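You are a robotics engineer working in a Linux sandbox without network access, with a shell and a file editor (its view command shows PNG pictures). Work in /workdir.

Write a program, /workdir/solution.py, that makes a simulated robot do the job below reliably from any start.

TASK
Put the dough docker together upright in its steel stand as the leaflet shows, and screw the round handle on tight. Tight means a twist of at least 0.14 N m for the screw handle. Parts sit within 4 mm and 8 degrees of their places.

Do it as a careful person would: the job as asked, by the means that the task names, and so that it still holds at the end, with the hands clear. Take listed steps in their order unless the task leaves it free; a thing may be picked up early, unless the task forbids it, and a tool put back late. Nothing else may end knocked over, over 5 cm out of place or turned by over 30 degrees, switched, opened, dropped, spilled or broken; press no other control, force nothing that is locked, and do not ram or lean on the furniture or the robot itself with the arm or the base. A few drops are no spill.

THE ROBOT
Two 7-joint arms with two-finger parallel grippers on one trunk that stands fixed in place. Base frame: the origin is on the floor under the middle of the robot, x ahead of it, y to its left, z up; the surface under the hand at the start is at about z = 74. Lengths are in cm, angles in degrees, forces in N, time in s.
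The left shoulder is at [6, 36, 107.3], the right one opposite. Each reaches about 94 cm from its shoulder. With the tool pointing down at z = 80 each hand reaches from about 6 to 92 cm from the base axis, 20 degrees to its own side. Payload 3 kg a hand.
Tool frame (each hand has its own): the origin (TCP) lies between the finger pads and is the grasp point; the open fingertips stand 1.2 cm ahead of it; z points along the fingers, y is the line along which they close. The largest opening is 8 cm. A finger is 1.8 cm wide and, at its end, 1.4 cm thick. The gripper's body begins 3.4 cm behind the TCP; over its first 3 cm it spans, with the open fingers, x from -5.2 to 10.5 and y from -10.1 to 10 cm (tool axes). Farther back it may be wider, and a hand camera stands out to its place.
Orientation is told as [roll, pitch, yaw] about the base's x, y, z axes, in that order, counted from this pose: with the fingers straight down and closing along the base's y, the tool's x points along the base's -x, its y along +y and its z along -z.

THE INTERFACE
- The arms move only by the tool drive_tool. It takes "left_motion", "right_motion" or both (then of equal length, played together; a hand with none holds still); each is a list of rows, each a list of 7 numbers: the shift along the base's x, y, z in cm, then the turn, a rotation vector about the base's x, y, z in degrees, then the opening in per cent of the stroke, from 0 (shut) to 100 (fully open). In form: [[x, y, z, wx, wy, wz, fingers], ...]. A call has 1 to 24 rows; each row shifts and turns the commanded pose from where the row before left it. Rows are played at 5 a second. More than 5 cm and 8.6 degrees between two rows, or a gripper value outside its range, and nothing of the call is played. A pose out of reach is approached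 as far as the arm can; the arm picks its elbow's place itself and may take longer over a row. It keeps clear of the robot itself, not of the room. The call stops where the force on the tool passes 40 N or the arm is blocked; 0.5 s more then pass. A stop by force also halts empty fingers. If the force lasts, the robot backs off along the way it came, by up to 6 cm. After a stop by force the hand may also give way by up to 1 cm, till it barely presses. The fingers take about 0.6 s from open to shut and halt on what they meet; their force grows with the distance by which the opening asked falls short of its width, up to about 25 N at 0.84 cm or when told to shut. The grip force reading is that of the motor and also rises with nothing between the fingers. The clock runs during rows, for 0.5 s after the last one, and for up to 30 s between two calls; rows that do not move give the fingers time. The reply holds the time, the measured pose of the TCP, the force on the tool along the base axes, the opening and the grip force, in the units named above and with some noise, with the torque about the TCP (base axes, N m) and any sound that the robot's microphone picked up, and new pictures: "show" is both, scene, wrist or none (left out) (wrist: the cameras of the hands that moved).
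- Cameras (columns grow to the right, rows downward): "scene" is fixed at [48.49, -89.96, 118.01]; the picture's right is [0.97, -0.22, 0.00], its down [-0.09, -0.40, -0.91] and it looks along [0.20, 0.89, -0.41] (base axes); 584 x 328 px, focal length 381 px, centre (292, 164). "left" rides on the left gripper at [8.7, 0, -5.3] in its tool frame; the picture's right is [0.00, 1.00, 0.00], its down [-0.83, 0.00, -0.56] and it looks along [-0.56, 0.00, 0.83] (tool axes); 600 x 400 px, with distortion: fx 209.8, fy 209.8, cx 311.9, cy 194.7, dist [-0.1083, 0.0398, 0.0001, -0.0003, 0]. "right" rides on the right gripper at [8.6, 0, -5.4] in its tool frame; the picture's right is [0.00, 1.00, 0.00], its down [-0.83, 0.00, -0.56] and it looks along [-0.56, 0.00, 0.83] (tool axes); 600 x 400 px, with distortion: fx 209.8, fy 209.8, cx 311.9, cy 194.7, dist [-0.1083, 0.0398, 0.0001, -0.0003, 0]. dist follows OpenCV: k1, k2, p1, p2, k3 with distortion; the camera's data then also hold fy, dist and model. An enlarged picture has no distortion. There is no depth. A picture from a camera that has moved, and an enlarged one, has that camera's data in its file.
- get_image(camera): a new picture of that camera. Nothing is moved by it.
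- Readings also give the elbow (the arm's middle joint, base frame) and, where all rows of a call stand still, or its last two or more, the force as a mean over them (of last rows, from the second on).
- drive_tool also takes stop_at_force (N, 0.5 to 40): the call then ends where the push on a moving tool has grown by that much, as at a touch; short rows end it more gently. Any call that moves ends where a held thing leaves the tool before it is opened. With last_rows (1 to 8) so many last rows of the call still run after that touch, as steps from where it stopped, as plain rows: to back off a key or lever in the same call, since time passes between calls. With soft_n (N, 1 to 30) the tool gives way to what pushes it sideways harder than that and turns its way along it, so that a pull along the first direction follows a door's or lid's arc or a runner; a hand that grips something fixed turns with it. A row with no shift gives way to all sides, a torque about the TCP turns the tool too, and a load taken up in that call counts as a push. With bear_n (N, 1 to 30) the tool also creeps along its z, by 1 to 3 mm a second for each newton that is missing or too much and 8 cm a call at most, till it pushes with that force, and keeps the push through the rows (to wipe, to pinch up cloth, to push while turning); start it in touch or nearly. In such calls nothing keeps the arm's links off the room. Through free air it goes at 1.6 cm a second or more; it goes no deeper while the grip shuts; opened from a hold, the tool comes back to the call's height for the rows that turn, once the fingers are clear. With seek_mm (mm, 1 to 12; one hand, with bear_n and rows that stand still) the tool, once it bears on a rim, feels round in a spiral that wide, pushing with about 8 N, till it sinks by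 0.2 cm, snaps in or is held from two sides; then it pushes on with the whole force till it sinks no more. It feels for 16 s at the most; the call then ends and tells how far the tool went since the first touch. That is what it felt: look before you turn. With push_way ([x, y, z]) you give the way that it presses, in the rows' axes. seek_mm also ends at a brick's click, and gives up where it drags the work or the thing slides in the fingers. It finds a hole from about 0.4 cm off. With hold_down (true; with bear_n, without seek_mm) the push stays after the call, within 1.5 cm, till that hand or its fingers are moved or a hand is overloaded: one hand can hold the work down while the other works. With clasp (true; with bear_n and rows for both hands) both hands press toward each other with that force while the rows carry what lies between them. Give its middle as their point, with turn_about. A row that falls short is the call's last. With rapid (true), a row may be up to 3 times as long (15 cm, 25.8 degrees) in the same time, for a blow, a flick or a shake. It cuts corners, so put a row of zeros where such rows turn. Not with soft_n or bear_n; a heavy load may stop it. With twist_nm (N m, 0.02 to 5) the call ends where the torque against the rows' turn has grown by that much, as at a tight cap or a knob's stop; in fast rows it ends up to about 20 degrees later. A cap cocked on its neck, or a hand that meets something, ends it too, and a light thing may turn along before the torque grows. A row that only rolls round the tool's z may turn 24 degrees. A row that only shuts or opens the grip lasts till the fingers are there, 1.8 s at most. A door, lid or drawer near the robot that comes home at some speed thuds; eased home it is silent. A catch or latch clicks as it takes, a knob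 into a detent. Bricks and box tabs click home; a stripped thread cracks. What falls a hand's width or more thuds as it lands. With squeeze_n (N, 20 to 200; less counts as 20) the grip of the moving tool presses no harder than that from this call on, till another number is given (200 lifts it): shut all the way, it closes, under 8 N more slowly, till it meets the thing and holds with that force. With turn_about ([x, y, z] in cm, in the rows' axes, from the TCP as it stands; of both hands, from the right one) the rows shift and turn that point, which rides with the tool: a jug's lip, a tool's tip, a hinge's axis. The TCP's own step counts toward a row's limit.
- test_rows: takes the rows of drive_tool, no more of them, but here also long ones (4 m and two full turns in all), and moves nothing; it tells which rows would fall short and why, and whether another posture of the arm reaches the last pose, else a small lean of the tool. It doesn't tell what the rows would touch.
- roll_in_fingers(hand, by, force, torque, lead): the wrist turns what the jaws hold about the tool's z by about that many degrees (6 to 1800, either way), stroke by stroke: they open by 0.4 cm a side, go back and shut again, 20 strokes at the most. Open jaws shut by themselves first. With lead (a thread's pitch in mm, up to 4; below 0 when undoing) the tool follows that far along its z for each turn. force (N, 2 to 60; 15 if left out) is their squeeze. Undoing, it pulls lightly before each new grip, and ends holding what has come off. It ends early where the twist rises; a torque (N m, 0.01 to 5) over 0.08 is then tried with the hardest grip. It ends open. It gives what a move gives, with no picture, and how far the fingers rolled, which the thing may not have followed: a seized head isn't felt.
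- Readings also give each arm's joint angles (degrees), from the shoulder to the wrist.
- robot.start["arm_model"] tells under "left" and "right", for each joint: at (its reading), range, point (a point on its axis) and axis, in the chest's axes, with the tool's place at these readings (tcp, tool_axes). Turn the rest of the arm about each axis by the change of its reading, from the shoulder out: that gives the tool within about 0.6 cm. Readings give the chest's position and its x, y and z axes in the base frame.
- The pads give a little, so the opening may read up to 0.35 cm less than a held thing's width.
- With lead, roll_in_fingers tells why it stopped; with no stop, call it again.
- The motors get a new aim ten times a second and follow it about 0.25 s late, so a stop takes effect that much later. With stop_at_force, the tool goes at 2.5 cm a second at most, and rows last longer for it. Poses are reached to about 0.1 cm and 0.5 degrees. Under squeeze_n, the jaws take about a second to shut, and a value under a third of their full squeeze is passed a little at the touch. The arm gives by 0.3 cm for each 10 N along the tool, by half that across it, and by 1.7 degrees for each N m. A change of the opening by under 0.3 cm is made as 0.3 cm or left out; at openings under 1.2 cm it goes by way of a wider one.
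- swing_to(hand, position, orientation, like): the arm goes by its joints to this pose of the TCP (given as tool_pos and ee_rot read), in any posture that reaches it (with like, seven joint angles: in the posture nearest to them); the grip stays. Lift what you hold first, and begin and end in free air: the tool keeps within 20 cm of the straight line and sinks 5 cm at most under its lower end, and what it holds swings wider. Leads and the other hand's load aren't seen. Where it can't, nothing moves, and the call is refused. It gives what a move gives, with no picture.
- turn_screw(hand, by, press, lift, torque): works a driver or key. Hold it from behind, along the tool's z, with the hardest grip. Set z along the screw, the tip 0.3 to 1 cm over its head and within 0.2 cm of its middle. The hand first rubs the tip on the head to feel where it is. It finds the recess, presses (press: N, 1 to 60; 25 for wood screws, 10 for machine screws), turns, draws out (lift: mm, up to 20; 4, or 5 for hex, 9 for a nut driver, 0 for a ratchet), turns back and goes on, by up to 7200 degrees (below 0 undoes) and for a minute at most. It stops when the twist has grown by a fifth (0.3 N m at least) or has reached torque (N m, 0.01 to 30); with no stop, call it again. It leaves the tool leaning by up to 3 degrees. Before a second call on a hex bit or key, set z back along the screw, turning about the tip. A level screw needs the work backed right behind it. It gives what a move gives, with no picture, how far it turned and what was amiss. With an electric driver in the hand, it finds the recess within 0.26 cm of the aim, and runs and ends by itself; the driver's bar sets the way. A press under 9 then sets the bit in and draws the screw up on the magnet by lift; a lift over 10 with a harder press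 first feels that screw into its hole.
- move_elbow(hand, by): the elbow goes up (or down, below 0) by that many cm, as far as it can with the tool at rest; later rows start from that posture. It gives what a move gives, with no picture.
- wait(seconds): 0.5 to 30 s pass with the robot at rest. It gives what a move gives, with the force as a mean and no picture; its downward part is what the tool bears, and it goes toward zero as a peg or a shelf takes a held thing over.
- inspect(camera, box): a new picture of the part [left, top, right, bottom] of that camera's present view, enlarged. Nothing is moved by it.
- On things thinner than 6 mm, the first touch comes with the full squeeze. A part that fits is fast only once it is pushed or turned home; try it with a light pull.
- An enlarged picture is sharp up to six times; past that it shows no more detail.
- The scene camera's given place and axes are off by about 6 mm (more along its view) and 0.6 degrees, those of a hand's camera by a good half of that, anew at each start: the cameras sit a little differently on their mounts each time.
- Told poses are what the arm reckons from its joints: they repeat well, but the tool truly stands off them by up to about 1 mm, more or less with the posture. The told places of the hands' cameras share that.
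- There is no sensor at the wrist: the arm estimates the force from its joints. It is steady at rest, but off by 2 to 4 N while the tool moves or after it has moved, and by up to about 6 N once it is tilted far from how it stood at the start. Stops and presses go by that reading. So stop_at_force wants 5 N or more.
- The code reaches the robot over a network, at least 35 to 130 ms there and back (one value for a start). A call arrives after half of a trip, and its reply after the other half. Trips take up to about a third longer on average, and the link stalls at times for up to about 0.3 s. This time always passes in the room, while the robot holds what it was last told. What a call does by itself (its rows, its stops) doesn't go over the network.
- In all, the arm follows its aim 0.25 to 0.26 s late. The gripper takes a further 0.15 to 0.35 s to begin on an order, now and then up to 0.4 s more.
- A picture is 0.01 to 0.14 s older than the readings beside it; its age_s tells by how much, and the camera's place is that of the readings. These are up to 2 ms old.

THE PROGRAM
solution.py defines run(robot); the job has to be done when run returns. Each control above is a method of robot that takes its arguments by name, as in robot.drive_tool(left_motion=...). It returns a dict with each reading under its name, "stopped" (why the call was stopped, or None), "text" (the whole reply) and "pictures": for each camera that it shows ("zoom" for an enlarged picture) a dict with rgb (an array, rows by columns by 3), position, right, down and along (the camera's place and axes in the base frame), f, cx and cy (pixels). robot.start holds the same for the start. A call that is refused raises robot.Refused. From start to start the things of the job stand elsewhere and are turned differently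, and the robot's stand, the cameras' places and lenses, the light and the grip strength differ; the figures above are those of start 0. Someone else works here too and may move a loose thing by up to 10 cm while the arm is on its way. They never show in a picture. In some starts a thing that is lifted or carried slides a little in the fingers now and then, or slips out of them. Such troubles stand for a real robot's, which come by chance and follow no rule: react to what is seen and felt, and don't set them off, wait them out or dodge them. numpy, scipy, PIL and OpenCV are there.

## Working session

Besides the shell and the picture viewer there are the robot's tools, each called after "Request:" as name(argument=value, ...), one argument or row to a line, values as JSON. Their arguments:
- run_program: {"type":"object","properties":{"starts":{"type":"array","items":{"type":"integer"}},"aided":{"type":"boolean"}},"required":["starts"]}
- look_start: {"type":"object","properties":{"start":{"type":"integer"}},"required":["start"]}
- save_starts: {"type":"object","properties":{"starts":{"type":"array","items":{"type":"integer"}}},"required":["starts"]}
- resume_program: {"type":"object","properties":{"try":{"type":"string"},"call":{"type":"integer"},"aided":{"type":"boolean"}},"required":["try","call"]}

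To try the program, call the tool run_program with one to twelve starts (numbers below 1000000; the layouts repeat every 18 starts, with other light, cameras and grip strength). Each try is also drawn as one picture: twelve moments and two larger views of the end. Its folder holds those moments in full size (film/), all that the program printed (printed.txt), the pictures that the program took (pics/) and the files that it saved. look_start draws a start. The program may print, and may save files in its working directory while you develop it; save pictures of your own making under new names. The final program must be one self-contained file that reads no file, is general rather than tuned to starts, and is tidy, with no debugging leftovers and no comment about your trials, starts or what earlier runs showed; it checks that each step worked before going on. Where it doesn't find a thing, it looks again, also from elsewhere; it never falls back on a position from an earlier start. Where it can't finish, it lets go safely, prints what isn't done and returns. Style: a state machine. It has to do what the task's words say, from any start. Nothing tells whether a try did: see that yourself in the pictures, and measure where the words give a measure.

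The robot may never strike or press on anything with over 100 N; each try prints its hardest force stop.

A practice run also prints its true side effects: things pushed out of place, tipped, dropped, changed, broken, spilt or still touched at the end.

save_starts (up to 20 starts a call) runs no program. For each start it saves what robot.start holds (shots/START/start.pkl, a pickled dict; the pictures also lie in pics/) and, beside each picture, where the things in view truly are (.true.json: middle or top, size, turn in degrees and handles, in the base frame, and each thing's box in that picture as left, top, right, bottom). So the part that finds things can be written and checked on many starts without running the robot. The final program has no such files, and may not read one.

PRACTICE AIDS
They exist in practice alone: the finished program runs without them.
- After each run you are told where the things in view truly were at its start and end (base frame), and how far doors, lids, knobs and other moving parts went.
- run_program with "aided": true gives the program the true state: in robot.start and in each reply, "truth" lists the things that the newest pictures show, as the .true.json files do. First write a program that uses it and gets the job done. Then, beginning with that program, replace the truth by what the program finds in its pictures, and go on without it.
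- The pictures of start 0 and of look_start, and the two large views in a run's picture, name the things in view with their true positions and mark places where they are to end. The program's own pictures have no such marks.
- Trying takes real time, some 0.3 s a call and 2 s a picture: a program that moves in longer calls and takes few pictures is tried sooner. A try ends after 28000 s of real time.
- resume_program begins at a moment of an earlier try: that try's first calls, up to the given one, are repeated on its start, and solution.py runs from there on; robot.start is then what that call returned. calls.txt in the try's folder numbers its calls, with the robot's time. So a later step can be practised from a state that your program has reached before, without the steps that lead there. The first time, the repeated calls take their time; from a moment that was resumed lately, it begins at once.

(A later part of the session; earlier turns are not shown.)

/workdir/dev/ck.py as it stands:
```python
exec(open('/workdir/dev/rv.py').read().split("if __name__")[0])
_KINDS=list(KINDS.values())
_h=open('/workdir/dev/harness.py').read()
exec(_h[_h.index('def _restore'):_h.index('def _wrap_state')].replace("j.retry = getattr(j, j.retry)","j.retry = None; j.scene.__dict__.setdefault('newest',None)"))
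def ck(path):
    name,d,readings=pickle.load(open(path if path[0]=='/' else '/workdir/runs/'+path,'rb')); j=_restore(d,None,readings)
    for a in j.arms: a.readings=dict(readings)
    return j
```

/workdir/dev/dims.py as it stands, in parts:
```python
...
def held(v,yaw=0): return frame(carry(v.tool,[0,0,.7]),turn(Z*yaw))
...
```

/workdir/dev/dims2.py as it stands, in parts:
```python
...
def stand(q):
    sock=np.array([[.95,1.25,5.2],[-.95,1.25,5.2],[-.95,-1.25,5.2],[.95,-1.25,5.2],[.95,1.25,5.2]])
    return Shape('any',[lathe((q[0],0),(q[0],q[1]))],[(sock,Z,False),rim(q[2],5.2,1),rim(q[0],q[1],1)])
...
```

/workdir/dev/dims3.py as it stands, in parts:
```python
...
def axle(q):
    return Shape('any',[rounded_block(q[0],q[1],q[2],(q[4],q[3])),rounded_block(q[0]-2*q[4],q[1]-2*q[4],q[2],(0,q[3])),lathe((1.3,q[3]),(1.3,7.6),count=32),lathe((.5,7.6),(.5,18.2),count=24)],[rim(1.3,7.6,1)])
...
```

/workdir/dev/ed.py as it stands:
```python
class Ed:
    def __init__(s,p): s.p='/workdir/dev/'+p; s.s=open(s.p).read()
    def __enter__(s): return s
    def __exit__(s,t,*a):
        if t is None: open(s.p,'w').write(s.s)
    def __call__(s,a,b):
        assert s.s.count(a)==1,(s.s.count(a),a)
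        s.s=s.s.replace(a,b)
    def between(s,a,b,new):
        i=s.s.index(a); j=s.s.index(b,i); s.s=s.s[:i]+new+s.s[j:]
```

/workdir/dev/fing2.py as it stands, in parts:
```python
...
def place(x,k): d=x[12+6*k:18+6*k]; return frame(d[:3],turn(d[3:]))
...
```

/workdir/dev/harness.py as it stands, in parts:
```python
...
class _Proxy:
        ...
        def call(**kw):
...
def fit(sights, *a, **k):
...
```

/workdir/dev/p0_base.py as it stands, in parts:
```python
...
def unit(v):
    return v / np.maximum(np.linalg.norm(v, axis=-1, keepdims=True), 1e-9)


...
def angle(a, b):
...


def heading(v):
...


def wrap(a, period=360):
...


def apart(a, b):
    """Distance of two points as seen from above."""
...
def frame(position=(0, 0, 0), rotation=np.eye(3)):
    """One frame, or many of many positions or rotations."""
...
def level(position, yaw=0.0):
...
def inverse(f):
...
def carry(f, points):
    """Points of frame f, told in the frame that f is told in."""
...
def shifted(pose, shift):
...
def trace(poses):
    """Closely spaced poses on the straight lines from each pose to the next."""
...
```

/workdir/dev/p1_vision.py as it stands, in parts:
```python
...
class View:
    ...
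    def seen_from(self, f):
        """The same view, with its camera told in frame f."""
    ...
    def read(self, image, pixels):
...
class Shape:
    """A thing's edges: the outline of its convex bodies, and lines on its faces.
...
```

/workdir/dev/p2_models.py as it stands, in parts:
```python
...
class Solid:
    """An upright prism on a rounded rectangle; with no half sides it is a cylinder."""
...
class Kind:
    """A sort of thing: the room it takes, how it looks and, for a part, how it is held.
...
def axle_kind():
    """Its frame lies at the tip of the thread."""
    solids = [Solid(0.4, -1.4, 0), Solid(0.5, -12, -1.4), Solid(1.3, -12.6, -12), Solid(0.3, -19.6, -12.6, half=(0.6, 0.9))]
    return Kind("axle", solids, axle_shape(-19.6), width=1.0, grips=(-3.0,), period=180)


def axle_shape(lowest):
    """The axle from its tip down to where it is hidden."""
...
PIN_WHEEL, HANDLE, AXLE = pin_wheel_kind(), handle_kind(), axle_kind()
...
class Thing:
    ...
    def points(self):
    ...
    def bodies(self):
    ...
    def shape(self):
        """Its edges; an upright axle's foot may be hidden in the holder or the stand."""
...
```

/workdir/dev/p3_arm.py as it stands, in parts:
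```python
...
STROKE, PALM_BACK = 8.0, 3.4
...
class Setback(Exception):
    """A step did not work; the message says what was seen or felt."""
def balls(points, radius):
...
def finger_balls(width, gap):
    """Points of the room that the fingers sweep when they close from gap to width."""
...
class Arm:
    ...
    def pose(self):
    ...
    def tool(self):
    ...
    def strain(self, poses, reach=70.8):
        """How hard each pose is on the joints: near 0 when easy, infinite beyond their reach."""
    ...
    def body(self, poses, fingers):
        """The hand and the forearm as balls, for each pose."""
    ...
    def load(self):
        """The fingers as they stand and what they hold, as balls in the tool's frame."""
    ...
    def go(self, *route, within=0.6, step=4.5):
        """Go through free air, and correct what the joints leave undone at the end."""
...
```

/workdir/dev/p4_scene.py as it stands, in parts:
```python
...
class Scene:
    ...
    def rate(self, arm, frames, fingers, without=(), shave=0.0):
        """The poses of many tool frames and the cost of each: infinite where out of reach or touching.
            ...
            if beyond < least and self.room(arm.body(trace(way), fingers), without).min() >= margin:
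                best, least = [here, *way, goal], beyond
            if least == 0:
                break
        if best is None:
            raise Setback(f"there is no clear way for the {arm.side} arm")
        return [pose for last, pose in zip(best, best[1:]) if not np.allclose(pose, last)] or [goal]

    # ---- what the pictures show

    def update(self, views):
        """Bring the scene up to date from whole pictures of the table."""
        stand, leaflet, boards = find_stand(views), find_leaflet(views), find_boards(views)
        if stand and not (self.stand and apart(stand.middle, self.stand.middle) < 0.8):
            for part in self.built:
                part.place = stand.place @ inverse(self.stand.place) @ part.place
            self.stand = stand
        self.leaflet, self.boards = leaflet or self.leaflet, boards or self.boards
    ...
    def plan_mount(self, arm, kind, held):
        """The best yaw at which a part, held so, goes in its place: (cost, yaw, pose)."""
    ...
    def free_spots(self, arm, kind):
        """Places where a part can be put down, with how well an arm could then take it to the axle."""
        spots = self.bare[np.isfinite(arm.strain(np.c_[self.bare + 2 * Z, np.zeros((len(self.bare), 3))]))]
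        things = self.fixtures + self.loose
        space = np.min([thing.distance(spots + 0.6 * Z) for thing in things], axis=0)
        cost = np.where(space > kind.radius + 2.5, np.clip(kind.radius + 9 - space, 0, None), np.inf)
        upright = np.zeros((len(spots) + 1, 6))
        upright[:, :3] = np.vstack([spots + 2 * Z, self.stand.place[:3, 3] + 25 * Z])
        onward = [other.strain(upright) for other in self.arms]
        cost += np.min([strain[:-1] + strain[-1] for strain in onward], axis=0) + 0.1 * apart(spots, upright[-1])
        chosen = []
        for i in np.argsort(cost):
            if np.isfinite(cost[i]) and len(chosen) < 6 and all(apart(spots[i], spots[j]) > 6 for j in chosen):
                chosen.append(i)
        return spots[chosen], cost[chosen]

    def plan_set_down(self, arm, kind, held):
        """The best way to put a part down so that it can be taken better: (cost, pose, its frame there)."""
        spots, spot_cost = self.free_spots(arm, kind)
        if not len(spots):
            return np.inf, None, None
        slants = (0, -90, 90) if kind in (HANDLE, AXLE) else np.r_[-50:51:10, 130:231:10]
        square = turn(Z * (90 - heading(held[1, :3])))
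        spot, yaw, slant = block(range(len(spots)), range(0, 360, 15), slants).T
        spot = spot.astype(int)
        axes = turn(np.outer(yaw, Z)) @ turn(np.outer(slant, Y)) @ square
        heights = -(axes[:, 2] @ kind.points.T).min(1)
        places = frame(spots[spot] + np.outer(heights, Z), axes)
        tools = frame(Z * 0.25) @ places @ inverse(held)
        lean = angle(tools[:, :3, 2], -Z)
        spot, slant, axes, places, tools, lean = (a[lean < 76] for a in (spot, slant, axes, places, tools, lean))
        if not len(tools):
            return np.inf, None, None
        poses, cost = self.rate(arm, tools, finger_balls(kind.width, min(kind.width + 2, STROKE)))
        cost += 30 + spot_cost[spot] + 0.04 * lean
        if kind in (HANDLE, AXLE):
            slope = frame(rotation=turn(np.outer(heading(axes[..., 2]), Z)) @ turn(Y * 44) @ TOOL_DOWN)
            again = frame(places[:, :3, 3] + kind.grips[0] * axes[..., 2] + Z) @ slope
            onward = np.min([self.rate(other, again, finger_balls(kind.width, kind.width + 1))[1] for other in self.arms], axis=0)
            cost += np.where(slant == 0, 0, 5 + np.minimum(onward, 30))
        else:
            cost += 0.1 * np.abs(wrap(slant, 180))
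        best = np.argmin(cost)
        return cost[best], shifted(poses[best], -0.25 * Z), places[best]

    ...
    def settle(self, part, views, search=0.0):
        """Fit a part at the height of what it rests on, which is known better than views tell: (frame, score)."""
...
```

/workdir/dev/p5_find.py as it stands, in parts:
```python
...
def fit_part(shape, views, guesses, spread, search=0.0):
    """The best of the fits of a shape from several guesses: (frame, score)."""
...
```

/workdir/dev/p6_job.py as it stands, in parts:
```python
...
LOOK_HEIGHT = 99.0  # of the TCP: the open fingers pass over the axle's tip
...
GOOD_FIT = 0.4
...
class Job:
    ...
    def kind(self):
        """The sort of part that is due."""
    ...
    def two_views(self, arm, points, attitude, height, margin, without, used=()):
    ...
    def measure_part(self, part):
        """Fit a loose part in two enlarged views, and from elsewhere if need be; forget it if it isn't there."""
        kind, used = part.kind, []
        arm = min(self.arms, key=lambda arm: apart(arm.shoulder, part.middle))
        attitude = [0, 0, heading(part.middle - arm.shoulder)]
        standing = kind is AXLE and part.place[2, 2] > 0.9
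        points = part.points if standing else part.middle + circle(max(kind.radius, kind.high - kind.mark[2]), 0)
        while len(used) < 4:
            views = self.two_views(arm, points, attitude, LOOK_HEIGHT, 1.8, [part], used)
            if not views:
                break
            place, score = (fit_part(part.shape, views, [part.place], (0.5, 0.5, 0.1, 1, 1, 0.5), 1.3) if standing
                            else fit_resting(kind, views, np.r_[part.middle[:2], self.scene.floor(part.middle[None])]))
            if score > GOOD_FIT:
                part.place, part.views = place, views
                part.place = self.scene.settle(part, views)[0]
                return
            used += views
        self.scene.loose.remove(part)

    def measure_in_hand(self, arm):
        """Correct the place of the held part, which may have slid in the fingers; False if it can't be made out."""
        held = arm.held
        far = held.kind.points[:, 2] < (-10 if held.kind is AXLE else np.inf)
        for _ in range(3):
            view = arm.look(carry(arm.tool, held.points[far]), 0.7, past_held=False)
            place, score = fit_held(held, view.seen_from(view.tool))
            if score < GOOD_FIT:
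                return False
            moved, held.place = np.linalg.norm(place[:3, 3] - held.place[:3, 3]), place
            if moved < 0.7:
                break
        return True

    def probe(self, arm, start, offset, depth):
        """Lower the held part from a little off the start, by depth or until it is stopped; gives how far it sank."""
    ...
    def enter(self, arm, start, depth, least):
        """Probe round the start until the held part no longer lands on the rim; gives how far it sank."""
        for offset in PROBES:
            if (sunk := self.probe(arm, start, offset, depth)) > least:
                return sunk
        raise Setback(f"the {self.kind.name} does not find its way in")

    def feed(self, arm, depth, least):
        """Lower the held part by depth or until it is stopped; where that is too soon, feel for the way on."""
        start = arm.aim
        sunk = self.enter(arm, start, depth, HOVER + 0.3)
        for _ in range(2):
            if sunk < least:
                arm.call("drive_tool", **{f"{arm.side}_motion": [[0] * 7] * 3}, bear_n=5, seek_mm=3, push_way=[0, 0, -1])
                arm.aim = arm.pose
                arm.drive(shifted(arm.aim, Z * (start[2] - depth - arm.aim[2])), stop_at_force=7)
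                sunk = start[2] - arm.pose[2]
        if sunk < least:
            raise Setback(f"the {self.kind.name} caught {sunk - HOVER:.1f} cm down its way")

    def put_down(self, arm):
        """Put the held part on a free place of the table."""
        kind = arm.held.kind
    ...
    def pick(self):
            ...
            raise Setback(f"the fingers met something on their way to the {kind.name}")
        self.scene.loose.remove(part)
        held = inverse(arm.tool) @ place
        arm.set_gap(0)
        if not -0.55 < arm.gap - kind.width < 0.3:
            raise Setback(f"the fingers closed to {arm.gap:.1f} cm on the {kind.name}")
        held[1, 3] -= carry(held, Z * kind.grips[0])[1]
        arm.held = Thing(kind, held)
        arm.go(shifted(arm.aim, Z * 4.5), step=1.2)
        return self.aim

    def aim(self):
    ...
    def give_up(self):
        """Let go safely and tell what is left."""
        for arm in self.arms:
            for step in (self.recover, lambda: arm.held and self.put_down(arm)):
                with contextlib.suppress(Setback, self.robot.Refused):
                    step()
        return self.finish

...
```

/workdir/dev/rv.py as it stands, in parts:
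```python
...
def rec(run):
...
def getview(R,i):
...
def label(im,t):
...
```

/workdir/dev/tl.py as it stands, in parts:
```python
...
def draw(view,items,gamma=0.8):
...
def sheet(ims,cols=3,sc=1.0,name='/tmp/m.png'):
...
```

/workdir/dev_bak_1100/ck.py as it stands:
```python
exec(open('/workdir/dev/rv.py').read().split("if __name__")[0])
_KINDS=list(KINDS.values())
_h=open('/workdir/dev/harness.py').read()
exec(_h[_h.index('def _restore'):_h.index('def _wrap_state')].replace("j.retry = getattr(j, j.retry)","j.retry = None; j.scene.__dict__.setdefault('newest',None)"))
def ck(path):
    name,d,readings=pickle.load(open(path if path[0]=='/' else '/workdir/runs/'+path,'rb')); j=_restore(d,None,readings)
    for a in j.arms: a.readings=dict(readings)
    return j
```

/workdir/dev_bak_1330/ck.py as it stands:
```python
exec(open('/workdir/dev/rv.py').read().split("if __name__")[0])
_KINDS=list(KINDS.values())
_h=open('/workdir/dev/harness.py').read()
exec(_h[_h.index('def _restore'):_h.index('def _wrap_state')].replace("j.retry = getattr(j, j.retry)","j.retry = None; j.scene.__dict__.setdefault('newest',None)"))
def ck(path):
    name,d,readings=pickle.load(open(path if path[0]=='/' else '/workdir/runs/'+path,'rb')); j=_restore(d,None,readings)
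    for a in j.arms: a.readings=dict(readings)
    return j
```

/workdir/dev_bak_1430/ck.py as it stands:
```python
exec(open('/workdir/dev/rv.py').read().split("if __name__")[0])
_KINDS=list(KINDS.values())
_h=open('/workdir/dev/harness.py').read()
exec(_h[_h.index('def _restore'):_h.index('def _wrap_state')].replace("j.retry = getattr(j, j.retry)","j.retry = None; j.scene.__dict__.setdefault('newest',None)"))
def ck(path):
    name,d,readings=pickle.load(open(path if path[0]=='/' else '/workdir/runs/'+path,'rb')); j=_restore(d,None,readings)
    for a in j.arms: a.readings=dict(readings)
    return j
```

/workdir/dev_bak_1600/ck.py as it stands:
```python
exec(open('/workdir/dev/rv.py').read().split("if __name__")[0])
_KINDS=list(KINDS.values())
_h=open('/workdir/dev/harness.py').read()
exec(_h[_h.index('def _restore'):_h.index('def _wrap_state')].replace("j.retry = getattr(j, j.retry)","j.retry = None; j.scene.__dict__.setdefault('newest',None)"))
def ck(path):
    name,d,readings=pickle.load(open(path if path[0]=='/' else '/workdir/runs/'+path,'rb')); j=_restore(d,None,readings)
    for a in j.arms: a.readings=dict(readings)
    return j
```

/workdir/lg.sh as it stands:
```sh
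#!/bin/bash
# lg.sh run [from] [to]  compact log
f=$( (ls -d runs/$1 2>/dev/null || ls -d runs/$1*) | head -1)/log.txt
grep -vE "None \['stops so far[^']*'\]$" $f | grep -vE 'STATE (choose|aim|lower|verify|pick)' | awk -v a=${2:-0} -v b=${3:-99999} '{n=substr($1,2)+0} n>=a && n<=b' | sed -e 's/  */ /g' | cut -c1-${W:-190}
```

```bash
cd /workdir && export OMP_NUM_THREADS=1 OPENBLAS_NUM_THREADS=1 && cat dev/tl.py | head -30 && cat > dev/t17.py <<'EOF'
# yaw of the axle in the hand
exec(open('/workdir/dev/rv.py').read().split("if __name__")[0])
import glob
for run in sorted(sum((glob.glob(f'/workdir/runs/{a}*') for a in sys.argv[1:]),[])):
    R=rec(run); k=0
    for n,f in enumerate(R['fits']):
        if len(f)<5 or f[0]!='axle': continue
        name,(i,),place,score,before=f; T=[t for t in R['rec'][i][2].get('truth',[]) if t['name']=='docker axle']
        if not T: continue
        k+=1
        if k>3: break
        v=getview(R,i); w=v.seen_from(v.tool); p=inverse(v.tool)@place
        sc=[]
        for a in range(-30,31,5):
            q,s=fit([(w,AXLE.shape)],p@level((0,0,0),a),[0.1,0.03,0.1,1,3,1.5],reaches=(10,6,4,3),slack=0.1); sc.append(s)
        print(run[-11:],n,f'tau {angle(-Z,p[:3,2]):.0f} tilt {T[0]["tilt"]} true-believed {wrap(T[0]["yaw"]-heading(place[:,0]),180):.0f} best {np.argmax(sc)*5-30}',np.round(np.array(sc)*100).astype(int))
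EOF
python3 dev/t17.py 024 021
```

```text
import pickle,sys,os,json,time
from PIL import Image
_src=''.join(open(f'/workdir/dev/{n}').read() for n in sorted(os.listdir('/workdir/dev')) if n[0]=='p' and n[1].isdigit() and n.endswith('.py'))
exec(compile(_src,'sol','exec'),globals())
np.set_printoptions(precision=3,suppress=True,linewidth=170)
def load(run): return pickle.load(open(f'/workdir/runs/{run}/log.pkl','rb'))
def draw(view,items,gamma=0.8):
    im=np.clip((np.exp(view.logs)-6)/255,0,1)**gamma*255; im=np.ascontiguousarray(im.astype(np.uint8))
    for shape,place in items:
        p,n,c=shape.edges(place,view,300)
        for u,cc in zip(view.project(carry(place,p)),c): cv2.circle(im,tuple(np.round(u*8).astype(int)),7,(255,255,0) if cc else (0,255,255),-1,cv2.LINE_AA,3)
    return im
def sheet(ims,cols=3,sc=1.0,name='/tmp/m.png'):
    w,h=int(600*sc),int(400*sc); M=Image.new('RGB',(cols*w,((len(ims)+cols-1)//cols)*h))
    for k,im in enumerate(ims):
        im=Image.fromarray(im); M.paste(im.resize((int(im.width*sc),int(im.height*sc)),Image.LANCZOS),((k%cols)*w,(k//cols)*h))
    M.save(name)
def toolf(e,h=None):
    h=h or e['cam']; return frame_of(np.r_[e['state'][h+'_tool_pos'],e['state'][h+'_ee_rot']])
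def corr_from(run):
    out={}
    L=load(run)
    for h in('left','right'):
        E=[e for e in L if e['cam']==h and e['tag'].startswith('finger') and e['tag'].split()[1] in('100','25')]
        mount=inverse(toolf(E[0]))@View(E[0]['pic']).camera; S=[]
        for e in E:
            v=View(e['pic']); v.camera=mount; S.append((v,pads_shape(e['state'][h+'_finger_gap'])))
        F,sc=fit(S,np.eye(4),[.4,.4,.4,.3,.3,.3],search=0.8,slack=1,reaches=(12,8,5))
        F,sc=fit(S,F,[.4,.4,.4,.3,.3,.3],slack=.05,reaches=(6,4,3,3))
        out[h]=inverse(mount)@inverse(F)@mount
021_start54 15 tau 1 tilt 1 true-believed 88 best 0 [67 65 63 65 79 84 86 83 83 78 57 64 66]
021_start55 18 tau 1 tilt 1 true-believed 89 best 5 [64 64 63 64 76 80 81 82 78 79 76 61 62]
021_start56 16 tau 1 tilt 0 true-believed 90 best 10 [70 69 67 64 64 70 73 70 74 71 68 71 70]
021_start57 14 tau 1 tilt 0 true-believed 88 best 0 [64 61 59 64 75 80 82 81 81 78 71 62 64]
021_start58 13 tau 1 tilt 0 true-believed 88 best 0 [63 61 59 60 72 76 78 74 77 75 70 58 60]
021_start59 13 tau 1 tilt 0 true-believed 88 best 0 [63 60 59 60 71 72 76 75 74 75 75 57 60]
021_start60 20 tau 1 tilt 0 true-believed 88 best 10 [66 62 59 62 75 81 82 79 82 80 60 65 65]
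021_start61 16 tau 1 tilt 0 true-believed 88 best 0 [61 62 60 63 74 79 81 80 77 76 72 60 63]
021_start62 15 tau 1 tilt 0 true-believed 89 best 10 [61 58 57 61 71 76 77 75 78 77 72 57 61]
021_start63 15 tau 1 tilt 0 true-believed 88 best 0 [63 61 60 61 71 79 80 79 78 76 70 57 60]
021_start64 16 tau 1 tilt 0 true-believed 88 best 0 [64 58 55 58 73 78 79 78 79 77 59 62 63]
021_start65 14 tau 1 tilt 1 true-believed 88 best 0 [67 66 65 67 78 83 85 83 80 78 73 62 65]
024_start18 18 tau 0 tilt 1 true-believed 90 best 10 [66 68 67 68 68 75 75 77 78 72 71 69 68]
024_start19 29 tau 110 tilt 89 true-believed 0 best 30 [100 100 100 100 100 100 100 100 100 100 100 100 100]
024_start19 63 tau 50 tilt 2 true-believed -90 best 0 [50 53 59 70 73 74 76 74 68 63 60 57 52]
024_start19 67 tau 1 tilt 0 true-believed -86 best -5 [52 52 55 60 68 71 70 69 65 55 49 47 51]
024_start21 18 tau 2 tilt 1 true-believed -73 best 30 [61 63 68 63 69 69 69 67 62 66 68 67 71]
024_start21 20 tau 2 tilt 3 true-believed -72 best 30 [58 60 65 64 66 67 69 67 61 65 67 66 70]
024_start21 22 tau 1 tilt 3 true-believed -70 best -5 [53 54 57 58 60 61 59 59 55 51 57 56 59]
024_start24 18 tau 1 tilt 1 true-believed 87 best 0 [65 64 63 65 72 80 82 82 76 76 72 61 60]
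024_start24 27 tau 1 tilt 1 true-believed 90 best 15 [66 68 69 67 64 66 68 71 72 73 70 68 66]
024_start26 13 tau 1 tilt 0 true-believed 89 best 0 [60 59 58 62 71 78 79 79 76 76 74 59 58]
024_start28 15 tau 1 tilt 0 true-believed -90 best 0 [65 62 63 64 76 79 81 80 79 79 75 63 64]
024_start28 17 tau 4 tilt 6 true-believed 85 best 0 [56 51 51 57 70 72 77 74 73 53 57 58 59]
024_start30 21 tau 9 tilt 1 true-believed -89 best -10 [59 64 66 67 76 74 74 73 64 58 59 60 60]
```

```bash
cd /workdir && python3 dev/rv.py 024_start21 2 1 f34 f32
```

```text
(no output)
```

View /tmp/m.png

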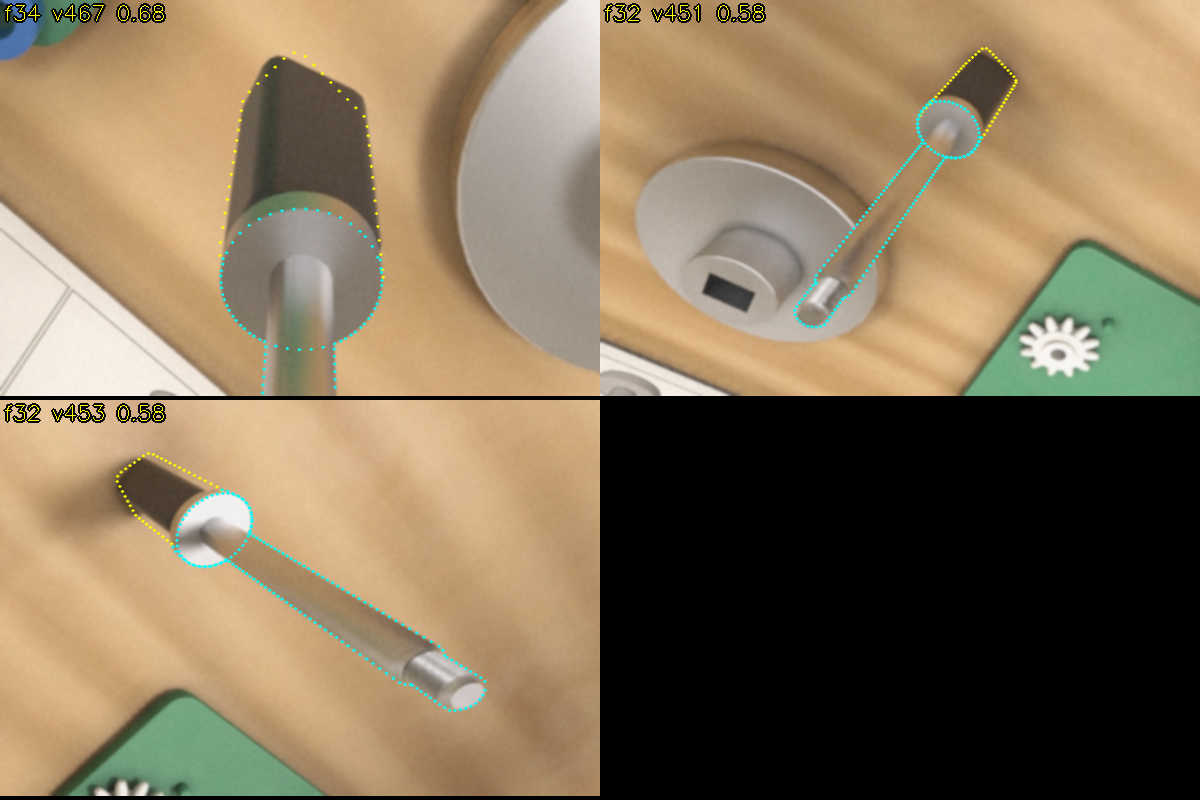

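```bash
cd /workdir && export OMP_NUM_THREADS=1 OPENBLAS_NUM_THREADS=1 && cat > dev/t17.py <<'EOF'
# yaw of the axle in the hand
exec(open('/workdir/dev/rv.py').read().split("if __name__")[0])
import glob
FOOT=Shape("black",AXLE.shape.bodies[:1],plain=AXLE.shape.bodies[1:2])
ims=[]
for run in sorted(sum((glob.glob(f'/workdir/runs/{a}*') for a in sys.argv[1:]),[])):
    R=rec(run); k=0
    for n,f in enumerate(R['fits']):
        if len(f)<5 or f[0]!='axle': continue
        name,(i,),place,score,before=f; T=[t for t in R['rec'][i][2].get('truth',[]) if t['name']=='docker axle']
        if not T: continue
        k+=1
        if k>3: break
        v=getview(R,i); w=v.seen_from(v.tool); p=inverse(v.tool)@place
        sc=[]
        for a in range(-90,90,20):
            q,s=fit([(w,AXLE.shape)],p@level((0,0,0),a),[0.1,0.03,0.1,1,3,15],reaches=(16,10,6,4,3,3),slack=0.1); sc.append((s,wrap(heading((inverse(p)@q)[:3,0]),180),q))
        b=max(sc,key=lambda r:r[0])
        print(run[-11:],n,f'tau {angle(-Z,p[:3,2]):.0f} err {wrap(T[0]["yaw"]-90-heading(place[:,0]),180):.0f} best {b[1]:.0f}',' '.join(f'{a:.0f}:{s*100:.0f}' for s,a,_ in sc))
        if k==1: ims.append(label(draw(v,[(AXLE.shape,v.tool@b[2])]),run[-7:]))
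sheet(ims[:9],3,.8)
EOF
python3 dev/t17.py 024 021_start5
```

```text
021_start54 15 tau 1 err -2 best 0 68:80 -61:72 -37:61 -31:66 0:86 6:82 34:64 67:79 68:79
021_start55 18 tau 1 err -1 best -0 69:75 -56:71 -45:59 -25:63 -0:81 11:78 33:63 67:73 68:74
021_start56 16 tau 1 err -0 best 74 74:73 -71:66 -37:69 -24:70 -0:71 5:71 27:72 45:68 73:72
021_start57 14 tau 1 err -2 best 0 68:77 -60:70 -40:59 -32:64 0:82 7:81 32:65 68:78 68:78
021_start58 13 tau 1 err -2 best 0 68:74 -59:67 -39:52 -28:61 0:78 8:77 36:60 67:73 68:74
021_start59 13 tau 1 err -2 best 0 70:71 -55:66 -50:60 -29:62 0:76 2:75 29:59 60:59 69:71
024_start18 18 tau 0 err -0 best 4 72:75 -69:68 -43:70 -23:68 3:78 4:78 19:71 48:68 74:76
024_start19 29 tau 110 err -90 best -90 -90:100 -70:100 -50:100 -30:100 -10:100 10:100 30:100 50:100 70:100
024_start19 63 tau 50 err 0 best -72 -81:67 -72:84 -51:62 -29:62 -8:72 8:69 30:61 50:66 70:69
024_start19 67 tau 1 err 4 best -0 66:56 -65:56 -65:54 -39:56 -1:70 -0:70 14:50 47:58 64:58
024_start21 18 tau 2 err 17 best 47 -88:68 -86:69 -51:66 -15:70 -2:69 18:68 26:70 47:71 65:70
024_start21 20 tau 2 err 18 best -86 -86:69 -86:69 -50:68 -16:67 -1:68 19:68 27:68 48:67 66:69
024_start21 22 tau 1 err 20 best 48 -84:58 -75:59 -64:55 -17:59 -2:60 5:58 31:57 48:65 66:60
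024_start24 18 tau 1 err -3 best 1 68:77 -58:69 -40:58 -28:64 1:82 9:77 32:60 68:76 68:77
024_start24 27 tau 1 err -0 best 74 80:68 -66:65 -33:67 -20:68 -0:71 7:69 27:68 49:70 74:72
024_start26 13 tau 1 err -1 best 0 69:71 -57:67 -39:56 -27:60 0:78 10:76 35:63 65:68 68:73
024_start28 15 tau 1 err 0 best -0 71:75 -57:70 -41:59 -31:63 -0:82 10:79 32:61 67:75 70:75
024_start28 17 tau 4 err -5 best 0 67:72 -67:64 -41:55 -19:54 0:76 0:76 28:57 67:72 67:72
024_start30 21 tau 9 err 1 best -3 -72:72 -72:72 -45:61 -38:59 -5:75 -3:76 25:60 43:55 69:64
```

```bash
cd /workdir && export OMP_NUM_THREADS=1 OPENBLAS_NUM_THREADS=1 && cat > dev/t18.py <<'EOF'
# yaw of a fallen axle
exec(open('/workdir/dev/rv.py').read().split("if __name__")[0])
import glob
FOOT=Shape("black",AXLE.shape.bodies[:1],plain=AXLE.shape.bodies[1:2])
ims=[]
for run in sorted(sum((glob.glob(f'/workdir/runs/{a}*') for a in sys.argv[1:]),[])):
    R=rec(run); seen=set()
    for n,f in enumerate(R['fits']):
        if len(f)==5 or f[0]!='axle' or len(f[1])!=2 or tuple(f[1]) in seen or f[3]<.4: continue
        name,idx,place,score=f; T=[t for t in R['rec'][idx[0]][2].get('truth',[]) if t['name']=='docker axle']
        if not T or 94.2<place[2,3]: continue
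        seen.add(tuple(idx))
        V=[getview(R,i) for i in idx]; sc=[]
        for a in range(-90,90,15):
            q,s=fit([(v,FOOT) for v in V],place@level((0,0,0),a)@frame(Z*-15),[0.1,0.1,0.1,.5,.5,.5],reaches=(6,4,3,3),search=.3) if 0 else fit([(v,FOOT) for v in V],place@level((0,0,0),a),[0.1,0.1,0.1,.5,.5,.5],reaches=(6,4,3,3),search=.3); sc.append((s,wrap(heading((inverse(place)@q)[:3,0]),180),q))
        b=max(sc,key=lambda r:r[0])
        print(run[-11:],n,idx,f'tilt {T[0]["tilt"]} err {wrap(T[0]["yaw"]-90-heading(place[:,0]),180):.0f} best {b[1]:.0f}',' '.join(f'{a:.0f}:{s*100:.0f}' for s,a,_ in sc), T[0] if len(ims)==0 else '')
        ims+=[label(draw(v,[(AXLE.shape,b[2])]),run[-7:]+f' {v.idx}') for v in V]
sheet(ims[:12],3,.8)
EOF
python3 dev/t18.py 024
```

```text
024_start19 20 [126, 129] tilt 87 err -16 best 0 90:57 -74:57 -60:69 -45:63 -30:59 -15:67 0:71 15:70 30:58 46:56 60:69 75:71 {'name': 'docker axle', 'centre': [47.1, -5.4, 75.5], 'size': [2.6, 2.6, 19.6], 'yaw': -91.0, 'tilt': 87, 'foot_top_z': [73.6, 77.4]}
024_start19 26 [168, 171] tilt 87 err -89 best 0 -90:48 -75:60 -60:61 -45:55 -30:51 -14:58 0:70 15:51 30:51 45:63 60:54 75:52 
024_start19 30 [192, 195] tilt 95 err 87 best 0 -90:50 -75:66 -60:66 -45:48 -30:46 -15:59 0:71 14:61 30:55 45:51 60:53 75:47 
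024_start19 37 [239, 242] tilt 95 err 87 best -60 -90:38 -75:47 -60:51 -45:37 -30:33 -15:42 -0:50 14:45 30:42 45:38 60:43 75:36 
024_start19 42 [272, 275] tilt 95 err 86 best -0 -90:48 -75:59 -60:62 -45:49 -30:45 -15:54 -0:63 14:54 31:53 45:58 60:51 75:46 
024_start19 49 [317, 319] tilt 95 err 87 best -60 -90:37 -75:46 -60:51 -45:38 -30:35 -15:43 0:49 14:45 30:44 45:38 60:41 75:34 
024_start19 54 [352, 355] tilt 95 err 86 best -0 -90:48 -75:60 -60:61 -45:52 -30:45 -15:54 -0:62 14:52 30:51 45:57 60:55 75:50 
024_start19 60 [398, 401] tilt 95 err 68 best 0 90:50 -75:61 -60:52 -45:53 -30:53 -15:58 0:70 14:60 30:54 45:53 60:66 74:65 
024_start19 64 [422, 425] tilt 0 err 0 best -0 90:35 -75:37 -60:29 -45:31 -30:28 -15:42 -0:47 15:39 30:28 45:30 60:35 75:41 
024_start21 15 [125, 128] tilt 0 err 15 best 0 90:41 -75:38 -60:35 -45:38 -30:45 -15:50 0:56 15:49 30:39 45:34 60:34 75:43 
024_start21 23 [266, 269] tilt 0 err 19 best 15 90:33 -75:33 -60:40 -45:30 -30:26 -15:29 0:38 15:43 30:34 45:31 60:33 75:30 
024_start21 32 [451, 453] tilt 0 err 20 best 15 90:33 -75:35 -60:39 -45:33 -30:26 -15:33 0:40 15:46 30:39 45:33 60:32 75:29 
024_start21 41 [638, 641] tilt 0 err 19 best 15 90:33 -75:33 -60:38 -45:30 -30:27 -15:30 0:37 15:43 30:33 45:29 60:31 75:29 
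024_start22 15 [126, 129] tilt 88 err 4 best -76 -89:76 -76:78 -61:73 -45:55 -30:55 -15:61 -0:69 15:61 30:53 45:54 60:68 75:60 
```

```bash
cd /workdir && W=230 ./lg.sh 024_start19 118 | grep -vE "probe|move_elbow|views \[|fixtures|loose |guide wheel \[|spacer \[|pin wheel \[" | head -70
```

```text
[121 t141] fit#18 axle [118, 120] [ 70.98 -22.38 94.31] axis [0.04 0.03 1. ] tilt 2.9 yaw 0.1 score 0.09 (0.1s)
[125 t144] fit#19 axle [122, 124] [ 70.61 -21.3 94.59] axis [-0.01 0.01 1. ] tilt 1.0 yaw 0.2 score 0.06 (0.0s)
[130 t149] fit#20 axle [126, 129] [37.69 -4.93 75.36] axis [-1. 0.03 0.05] tilt 87.4 yaw -164.8 score 0.70 (0.8s)
[130 t149] fit#21 axle [126, 129] [37.64 -4.96 75.47] axis [-1. 0.03 0.05] tilt 87.2 yaw -155.0 score 0.68 (0.2s)
[130 t149] fit#22 axle [126, 129] [37.57 -5.12 75.87] axis [-1. 0.02 0.06] tilt 86.4 yaw -158.6 score 0.62 (0.0s)
[130 t149] plan axle left [40.57 -5.18 75.99 -1.53 13.59 -1.39] held [2.88 0. 0.81] tau 100 gap 2.8 cost 2.5 without [] (7.6s)
[134 t165] fit#23 axle [126, 129, 133] [37.57 -5.27 76.14] axis [-1. 0. 0.08] tilt 85.2 yaw -167.1 score 0.46 (0.0s)
[138 t170] drive_tool left {} pos [40.55, -5.26, 80.31] [-1.3, 14.9, -0.4] F [0.2, 1.8, -1.3] T [-0.13, -0.09, -0.38] gap 0.0 | stopped in row 5 (left hand): the held thing left the tool; the commanded pose is now the measured one
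[138 t170] SETBACK the axle slipped out of the fingers
[138 t170] STATE recover 0
[140 t172] STATE survey 0
[159 t191] STATE measure 0
[163 t197] fit#24 axle [160, 162] [ 70.28 -22.17 94.19] axis [0.01 0.01 1. ] tilt 0.9 yaw 0.2 score 0.09 (0.1s)
[167 t200] fit#25 axle [164, 166] [ 70.49 -21.42 94.76] axis [-0. 0.03 1. ] tilt 1.5 yaw 0.3 score 0.07 (0.1s)
[172 t205] fit#26 axle [168, 171] [38.01 -5.24 75.38] axis [-1. 0. 0.02] tilt 89.1 yaw -90.4 score 0.62 (0.7s)
[172 t205] fit#27 axle [168, 171] [38.2 -5.33 75.63] axis [-1. -0. 0.03] tilt 88.3 yaw -90.3 score 0.55 (0.0s)
[172 t205] plan axle right [41.2 -5.33 75.84 2.84 21.71 1.23] held [ 2.71 -0. 1.3 ] tau 110 gap 2.8 cost 2.8 without [] (7.5s)
[175 t217] fit#28 axle [168, 171, 174] [38.11 -5.48 75.94] axis [-1. -0.02 0.05] tilt 87.3 yaw -89.8 score 0.56 (0.1s)
[181 t224] STATE set_down 0
[184 t228] inhand#29 axle [183] [ 2.66 -0.05 1.25] moved [-0. -0.04 0.02] [-0.13 -0.36 0.33] scores [0.99 1. 0.99 0.28 0.99 0.23] gap 0.9
[189 t234] STATE measure 0
[191 t239] swing_to right {'hand': 'right', 'position': [42.0, -35.9976, 102.0], 'orientation': [0, 0, 0], 'like': [0, -30, 0, 156, 0, 54, 0]} pos [41.97, -36.0, 102.0] [0.0, 0.2, 0.0] F [-0.5, -2.0, 0.0] T [0.15, 0.06, -0.08] gap
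[196 t243] fit#30 axle [192, 195] [46.2 1.5 74.95] axis [-0.68 -0.72 -0.12] tilt 96.9 yaw -43.0 score 0.52 (0.7s)
[196 t243] fit#31 axle [192, 195] [46.27 1.48 74.81] axis [-0.67 -0.73 -0.13] tilt 97.7 yaw -42.7 score 0.54 (0.9s)
[196 t243] fit#32 axle [192, 195] [45.9 0.83 74.41] axis [-0.67 -0.73 -0.13] tilt 97.5 yaw -42.5 score 0.56 (0.8s)
[196 t243] fit#33 axle [192, 195] [45.77 0.99 74.85] axis [-0.68 -0.73 -0.12] tilt 97.1 yaw -42.7 score 0.58 (0.0s)
[196 t243] plan axle left [ 47.82 3.15 75.92 -3.05 37.1 -134.5 ] held [-3.02 -0. -0.94] tau 60 gap 2.8 cost 4.4 without [] (5.2s)
[199 t257] fit#34 axle [192, 195, 198] [45.86 0.95 74.95] axis [-0.7 -0.71 -0.08] tilt 94.6 yaw -44.3 score 0.29 (0.1s)
[199 t257] SETBACK the axle is not where it was
[199 t257] STATE recover 0
[202 t260] STATE survey 0
[216 t278] swing_to left {'hand': 'left', 'position': [42.0, 36.0024, 102.0], 'orientation': [0, 0, 0], 'like': [0, -30, 0, 156, 0, 54, 0]} pos [42.02, 35.98, 102.01] [0.2, -0.1, 0.1] F [-0.9, 0.9, -0.2] T [-0.16, -0.11, -0.21] ga
[228 t290] STATE measure 0
[232 t296] fit#35 axle [229, 231] [ 70.43 -22.2 94.16] axis [0.02 0.02 1. ] tilt 1.3 yaw 0.2 score 0.10 (0.1s)
[236 t300] fit#36 axle [233, 235] [ 70.71 -21.3 94.51] axis [-0.01 0.01 1. ] tilt 0.9 yaw 0.2 score 0.07 (0.1s)
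[238 t304] swing_to right {'hand': 'right', 'position': [42.0, -35.9976, 102.0], 'orientation': [0, 0, 0], 'like': [0, -30, 0, 156, 0, 54, 0]} pos [41.97, -36.02, 102.01] [0.0, 0.0, -0.1] F [-0.8, -1.4, 0.0] T [0.18, -0.08, 0.01] 
[243 t308] fit#37 axle [239, 242] [47.06 2.51 75.15] axis [-0.68 -0.72 -0.11] tilt 96.5 yaw -43.2 score 0.43 (0.7s)
[243 t308] fit#38 axle [239, 242] [46.21 1.57 74.99] axis [-0.69 -0.72 -0.09] tilt 95.4 yaw -43.5 score 0.53 (0.8s)
[243 t308] fit#39 axle [239, 242] [46.18 1.02 74.33] axis [-0.68 -0.73 -0.12] tilt 96.8 yaw -42.3 score 0.58 (0.8s)
[243 t308] SETBACK no axle is in sight and within reach
[243 t308] STATE recover 0
[244 t313] STATE survey 0
[262 t331] STATE measure 0
[266 t336] fit#40 axle [263, 265] [ 70.24 -22.21 94.05] axis [0. 0.03 1. ] tilt 1.7 yaw 0.2 score 0.11 (0.0s)
[270 t339] fit#41 axle [267, 269] [ 70.43 -21.35 94.79] axis [-0.01 0.03 1. ] tilt 1.7 yaw 0.2 score 0.07 (0.1s)
[276 t347] fit#42 axle [272, 275] [45.32 0.05 74.11] axis [-0.65 -0.74 -0.17] tilt 99.6 yaw -41.5 score 0.50 (0.7s)
[276 t347] fit#43 axle [272, 275] [45.9 0.71 74.23] axis [-0.67 -0.73 -0.15] tilt 98.4 yaw -42.0 score 0.60 (0.8s)
[276 t347] fit#44 axle [272, 275] [45.78 0.81 74.51] axis [-0.67 -0.73 -0.13] tilt 97.4 yaw -42.6 score 0.56 (0.9s)
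[276 t347] fit#45 axle [272, 275] [45.9 0.94 74.65] axis [-0.68 -0.73 -0.12] tilt 96.7 yaw -42.8 score 0.53 (0.0s)
[276 t347] plan axle left [ 47.95 3.1 75.93 -2.38 36.65 -134.26] held [-3.15 0. -0.75] tau 60 gap 2.8 cost 5.0 without [] (4.0s)
[278 t357] fit#46 axle [272, 275, 277] [45.92 0.94 75.06] axis [-0.7 -0.71 -0.05] tilt 93.1 yaw -44.4 score 0.30 (0.1s)
[278 t357] SETBACK the axle is not where it was
[278 t357] STATE recover 0
[280 t360] STATE survey 0
[306 t389] STATE measure 0
[310 t395] fit#47 axle [307, 309] [ 70.56 -22.3 94.11] axis [0.02 0.04 1. ] tilt 2.5 yaw 0.2 score 0.11 (0.1s)
[314 t399] fit#48 axle [311, 313] [ 70.65 -21.39 94.81] axis [0.02 0.02 1. ] tilt 1.7 yaw 0.3 score 0.07 (0.1s)
[316 t403] swing_to right {'hand': 'right', 'position': [42.0, -35.9976, 102.0], 'orientation': [0, 0, 0], 'like': [0, -30, 0, 156, 0, 54, 0]} pos [42.01, -35.99, 101.99] [0.0, 0.2, 0.2] F [0.2, -0.8, -0.2] T [0.06, -0.11, 0.06] g
[320 t406] fit#49 axle [317, 319] [47.4 2.5 74.83] axis [-0.68 -0.72 -0.11] tilt 96.4 yaw -43.0 score 0.42 (0.8s)
[320 t406] fit#50 axle [317, 319] [46.25 1.52 74.94] axis [-0.69 -0.72 -0.1 ] tilt 95.8 yaw -43.3 score 0.55 (0.8s)
[320 t406] fit#51 axle [317, 319] [46.15 1.01 74.37] axis [-0.68 -0.72 -0.12] tilt 96.6 yaw -42.6 score 0.57 (0.8s)
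[320 t406] SETBACK no axle is in sight and within reach
[320 t406] STATE recover 0
[321 t411] STATE survey 0
[333 t424] swing_to left {'hand': 'left', 'position': [42.0, 36.0024, 102.0], 'orientation': [0, 0, 0], 'like': [0, -30, 0, 156, 0, 54, 0]} pos [41.98, 36.03, 101.97] [0.0, 0.2, -0.3] F [0.0, 1.6, -0.7] T [-0.08, 0.08, -0.08] gap 
[342 t432] STATE measure 0
[346 t438] fit#52 axle [343, 345] [ 71.32 -22.56 94.18] axis [0.04 0.01 1. ] tilt 2.3 yaw 0.2 score 0.09 (0.0s)
[350 t441] fit#53 axle [347, 349] [ 70.46 -21.36 94.85] axis [-0. 0.02 1. ] tilt 1.3 yaw 0.2 score 0.08 (0.1s)
[356 t448] fit#54 axle [352, 355] [45.36 0.07 74.12] axis [-0.66 -0.74 -0.15] tilt 98.9 yaw -41.8 score 0.49 (0.8s)
[356 t448] fit#55 axle [352, 355] [45.69 0.93 74.8 ] axis [-0.68 -0.72 -0.11] tilt 96.5 yaw -43.2 score 0.56 (0.9s)
```

```bash
cd /workdir && export OMP_NUM_THREADS=1 OPENBLAS_NUM_THREADS=1 && ls runs/021_start62/ck* | tail -4 && cat > /tmp/a.py <<'EOF'
exec(open('/workdir/dev/ck.py').read())
j=ck('021_start62/ck_0346.pkl'); s=j.scene; arm=j.arm
print(s.stand.middle,[b.place[:2,3] for b in s.boards], s.bare[:,:2].min(0), s.bare[:,:2].max(0))
print(s.free_spots(arm,HANDLE))
print(s.plan_set_down(arm,HANDLE,arm.held.place))
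print(s.plan_mount(arm,HANDLE,arm.held.place), angle(-Z,arm.held.place[:3,2]), arm.held.place)
EOF
python3 /tmp/a.py; grep -c "STATE set_down" runs/021*/log.txt runs/020*/log.txt
```

```text
runs/021_start62/ck_0501.pkl
runs/021_start62/ck_0528.pkl
runs/021_start62/ck_0564.pkl
runs/021_start62/ck_0586.pkl
[64.643 -8.51  77.6  ] [array([ 63.532, -32.606]), array([62.475, 14.753])] [ 38. -58.] [92. 42.]
(array([[ 78., -52.,  74.],
       [ 72., -54.,  74.],
       [ 42.,  10.,  74.],
       [ 40.,  18.,  74.],
       [ 66., -56.,  74.],
       [ 76., -14.,  74.]]), array([5.056, 5.258, 5.275, 5.396, 6.125, 6.398]))
(np.float64(38.07029054948427), array([  77.527,  -52.828,   77.54 ,    0.261,   60.019, -119.774]), array([[  0.512,  -0.859,   0.   ,  78.   ],
       [  0.859,   0.512,   0.   , -52.   ],
       [  0.   ,   0.   ,   1.   ,  77.5  ],
       [  0.   ,   0.   ,   0.   ,   1.   ]]))
(np.float64(4.241083012818001), np.float64(284.9504738430373), array([ 64.242,  -7.684,  97.793,   0.261,  60.019, 105.976])) 60.019237612563046 [[ 0.5    0.009  0.866  0.441]
 [ 0.014 -1.     0.002 -0.004]
 [ 0.866  0.011 -0.5    0.846]
 [ 0.     0.     0.     1.   ]]
runs/021_start54/log.txt:2
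runs/021_start55/log.txt:3
runs/021_start56/log.txt:3
runs/021_start57/log.txt:1
runs/021_start58/log.txt:2
runs/021_start59/log.txt:1
runs/021_start60/log.txt:3
runs/021_start61/log.txt:3
runs/021_start62/log.txt:1
runs/021_start63/log.txt:6
runs/021_start64/log.txt:1
runs/021_start65/log.txt:1
runs/020_start46/log.txt:1
runs/020_start49/log.txt:0
runs/020_start50/log.txt:0
runs/020_start51/log.txt:3
runs/020_start52/log.txt:0
runs/020_start53/log.txt:1
```

```bash
cd /workdir && cp -r dev dev_bak_1700 && cat > /tmp/e.py <<'EOF'
exec(open('/workdir/dev/ed.py').read())
with Ed('p2_models.py') as e:
    e('''    solids = [Solid(0.4, -1.4, 0), Solid(0.5, -12, -1.4), Solid(1.3, -12.6, -12), Solid(0.3, -19.6, -12.6, half=(0.6, 0.9))]
    return Kind("axle", solids, axle_shape(-19.6), width=1.0, grips=(-3.0,), period=180)
''','''    rod = [Solid(0.5, -12, -6.7), Solid(0.5, -6.7, -1.4)]
    solids = [Solid(0.4, -1.4, 0), *rod, Solid(1.3, -12.6, -12), Solid(0.3, -19.6, -12.6, half=(0.6, 0.9))]
    return Kind("axle", solids, axle_shape(-19.6), width=1.0, grips=(-3.0, -6.0, -9.0), period=180)
''')
with Ed('p4_scene.py') as e:
    e('''        cost += np.min([strain[:-1] + strain[-1] for strain in onward], axis=0) + 0.1 * apart(spots, upright[-1])
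''','''        cost += np.min([strain[:-1] + strain[-1] for strain in onward], axis=0)
        cost += (0.25 if kind is HANDLE else 0.1) * apart(spots, upright[-1])
''')
    e('''        places = frame(spots[spot] + np.outer(heights, Z), axes)
''','''        middles = axes[..., 2] * [1, 1, 0] * (kind.low + kind.high) / 2
        places = frame(spots[spot] - middles + np.outer(heights, Z), axes)
''')
    e('''        poses, cost = self.rate(arm, tools, finger_balls(kind.width, min(kind.width + 2, STROKE)))
''','''        load = [finger_balls(kind.width, min(kind.width + 2, STROKE)), balls(carry(held, kind.points[::12]), 0.0)]
        poses, cost = self.rate(arm, tools, np.vstack(load))
''')
    e('''    # ---- what the pictures show
''','''    def way_up(self, arm):
        """The way to lift a part; the handle, which rolls, is taken away from the table's edges if there is room."""
        free = shifted(arm.aim, Z * 1.5)
        way = [free, shifted(free, 3 * Z + 8 * unit((self.stand.middle - free[:3]) * [1, 1, 0]))]
        path = trace(way)
        clear = np.isfinite(arm.strain(path)).all() and self.room(arm.body(path, arm.load())).min() > 0.4
        return way if clear and arm.held.kind is HANDLE else [shifted(free, Z * 3)]

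    # ---- what the pictures show
''')
with Ed('p6_job.py') as e:
    e('''                part.place, part.views = place, views
                part.place = self.scene.settle(part, views)[0]
                return
''','''                part.place, part.views = place, views
                if kind is AXLE and not standing:
                    self.measure_ends(arm, part, attitude)
                part.place = self.scene.settle(part, part.views)[0]
                return
''')
    e('''    def measure_in_hand(self, arm):
''','''    def measure_ends(self, arm, axle, attitude):
        """Fit a fallen axle, which is too long for one sharp picture, in enlarged views of its two ends."""
        ends = [axle.points[np.abs(AXLE.points[:, 2] - z) < 5] for z in (-2, -16)]
        views = [view for end in ends for view in self.two_views(arm, end, attitude, LOOK_HEIGHT, 1.8, [axle])]
        guesses = [axle.place @ level((0, 0, 0), a) for a in range(0, 180, 20)]
        place, score = fit_part(AXLE.shape, views, guesses, (0.5, 0.5, 0.5, 3, 3, 3), 0.8) if views else (None, 0)
        if score > GOOD_FIT:
            axle.place, axle.views = place, views

    def measure_in_hand(self, arm):
''')
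    e('''        arm.go(shifted(arm.aim, Z * 4.5), step=1.2)
        return self.aim
''','''        arm.go(*self.scene.way_up(arm), step=1.2)
        return self.aim
''')
    e('''                return sunk
        raise Setback(f"the {self.kind.name} does not find its way in")
''','''                return sunk
        for sense in (1, -1) if self.kind is AXLE else ():
            self.probe(arm, start, (0, 0), depth)
            self.turn_on_rim(arm, sense)
            if (sunk := start[2] - arm.pose[2]) > least:
                return sunk
        raise Setback(f"the {self.kind.name} does not find its way in")

    def turn_on_rim(self, arm, sense):
        """Turn the axle under a light push, by up to a quarter turn, so that its flat grip drops into the socket."""
        poses = arm.aim + np.outer(sense * np.arange(4, 93, 4), [0, 0, 0, 0, 0, 1])
        room = self.scene.room(arm.body(poses, finger_balls(AXLE.width, AXLE.width)), [self.scene.newest])
        rows = [[0, 0, 0, 0, 0, 4 * sense, 0]] * np.cumprod(np.isfinite(arm.strain(poses)) & (room > 1)).sum()
        if rows:
            foot = arm.tool[:3, :3] @ carry(arm.held.place, Z * AXLE.low)
            arm.call("drive_tool", **{f"{arm.side}_motion": rows}, turn_about=foot.tolist(), bear_n=5, push_way=[0, 0, -1], twist_nm=0.1)
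            arm.aim = arm.pose
''')
    e('''            for step in (self.recover, lambda: arm.held and self.put_down(arm)):
''','''            for step in (self.recover, lambda: arm.held and self.put_down(arm)) * 3:
''')
EOF
python3 /tmp/e.py && grep -n "kind.grips\[0\]\|solids\[" dev/p*.py
```

```text
dev/p2_models.py:40:        self.mark = Z * (solids[-1].low + solids[-1].high) / 2  # the middle of what is seen best from afar
dev/p4_scene.py:220:            again = frame(places[:, :3, 3] + kind.grips[0] * axes[..., 2] + Z) @ slope
dev/p4_scene.py:234:            plate = base.kind.solids[0]
dev/p6_job.py:283:        held[1, 3] -= carry(held, Z * kind.grips[0])[1]
dev/p6_job.py:295:        marks = carry(target.place, circle(1.5, STAND.high, 8) if kind is AXLE else AXLE.solids[0].points[::4])
```

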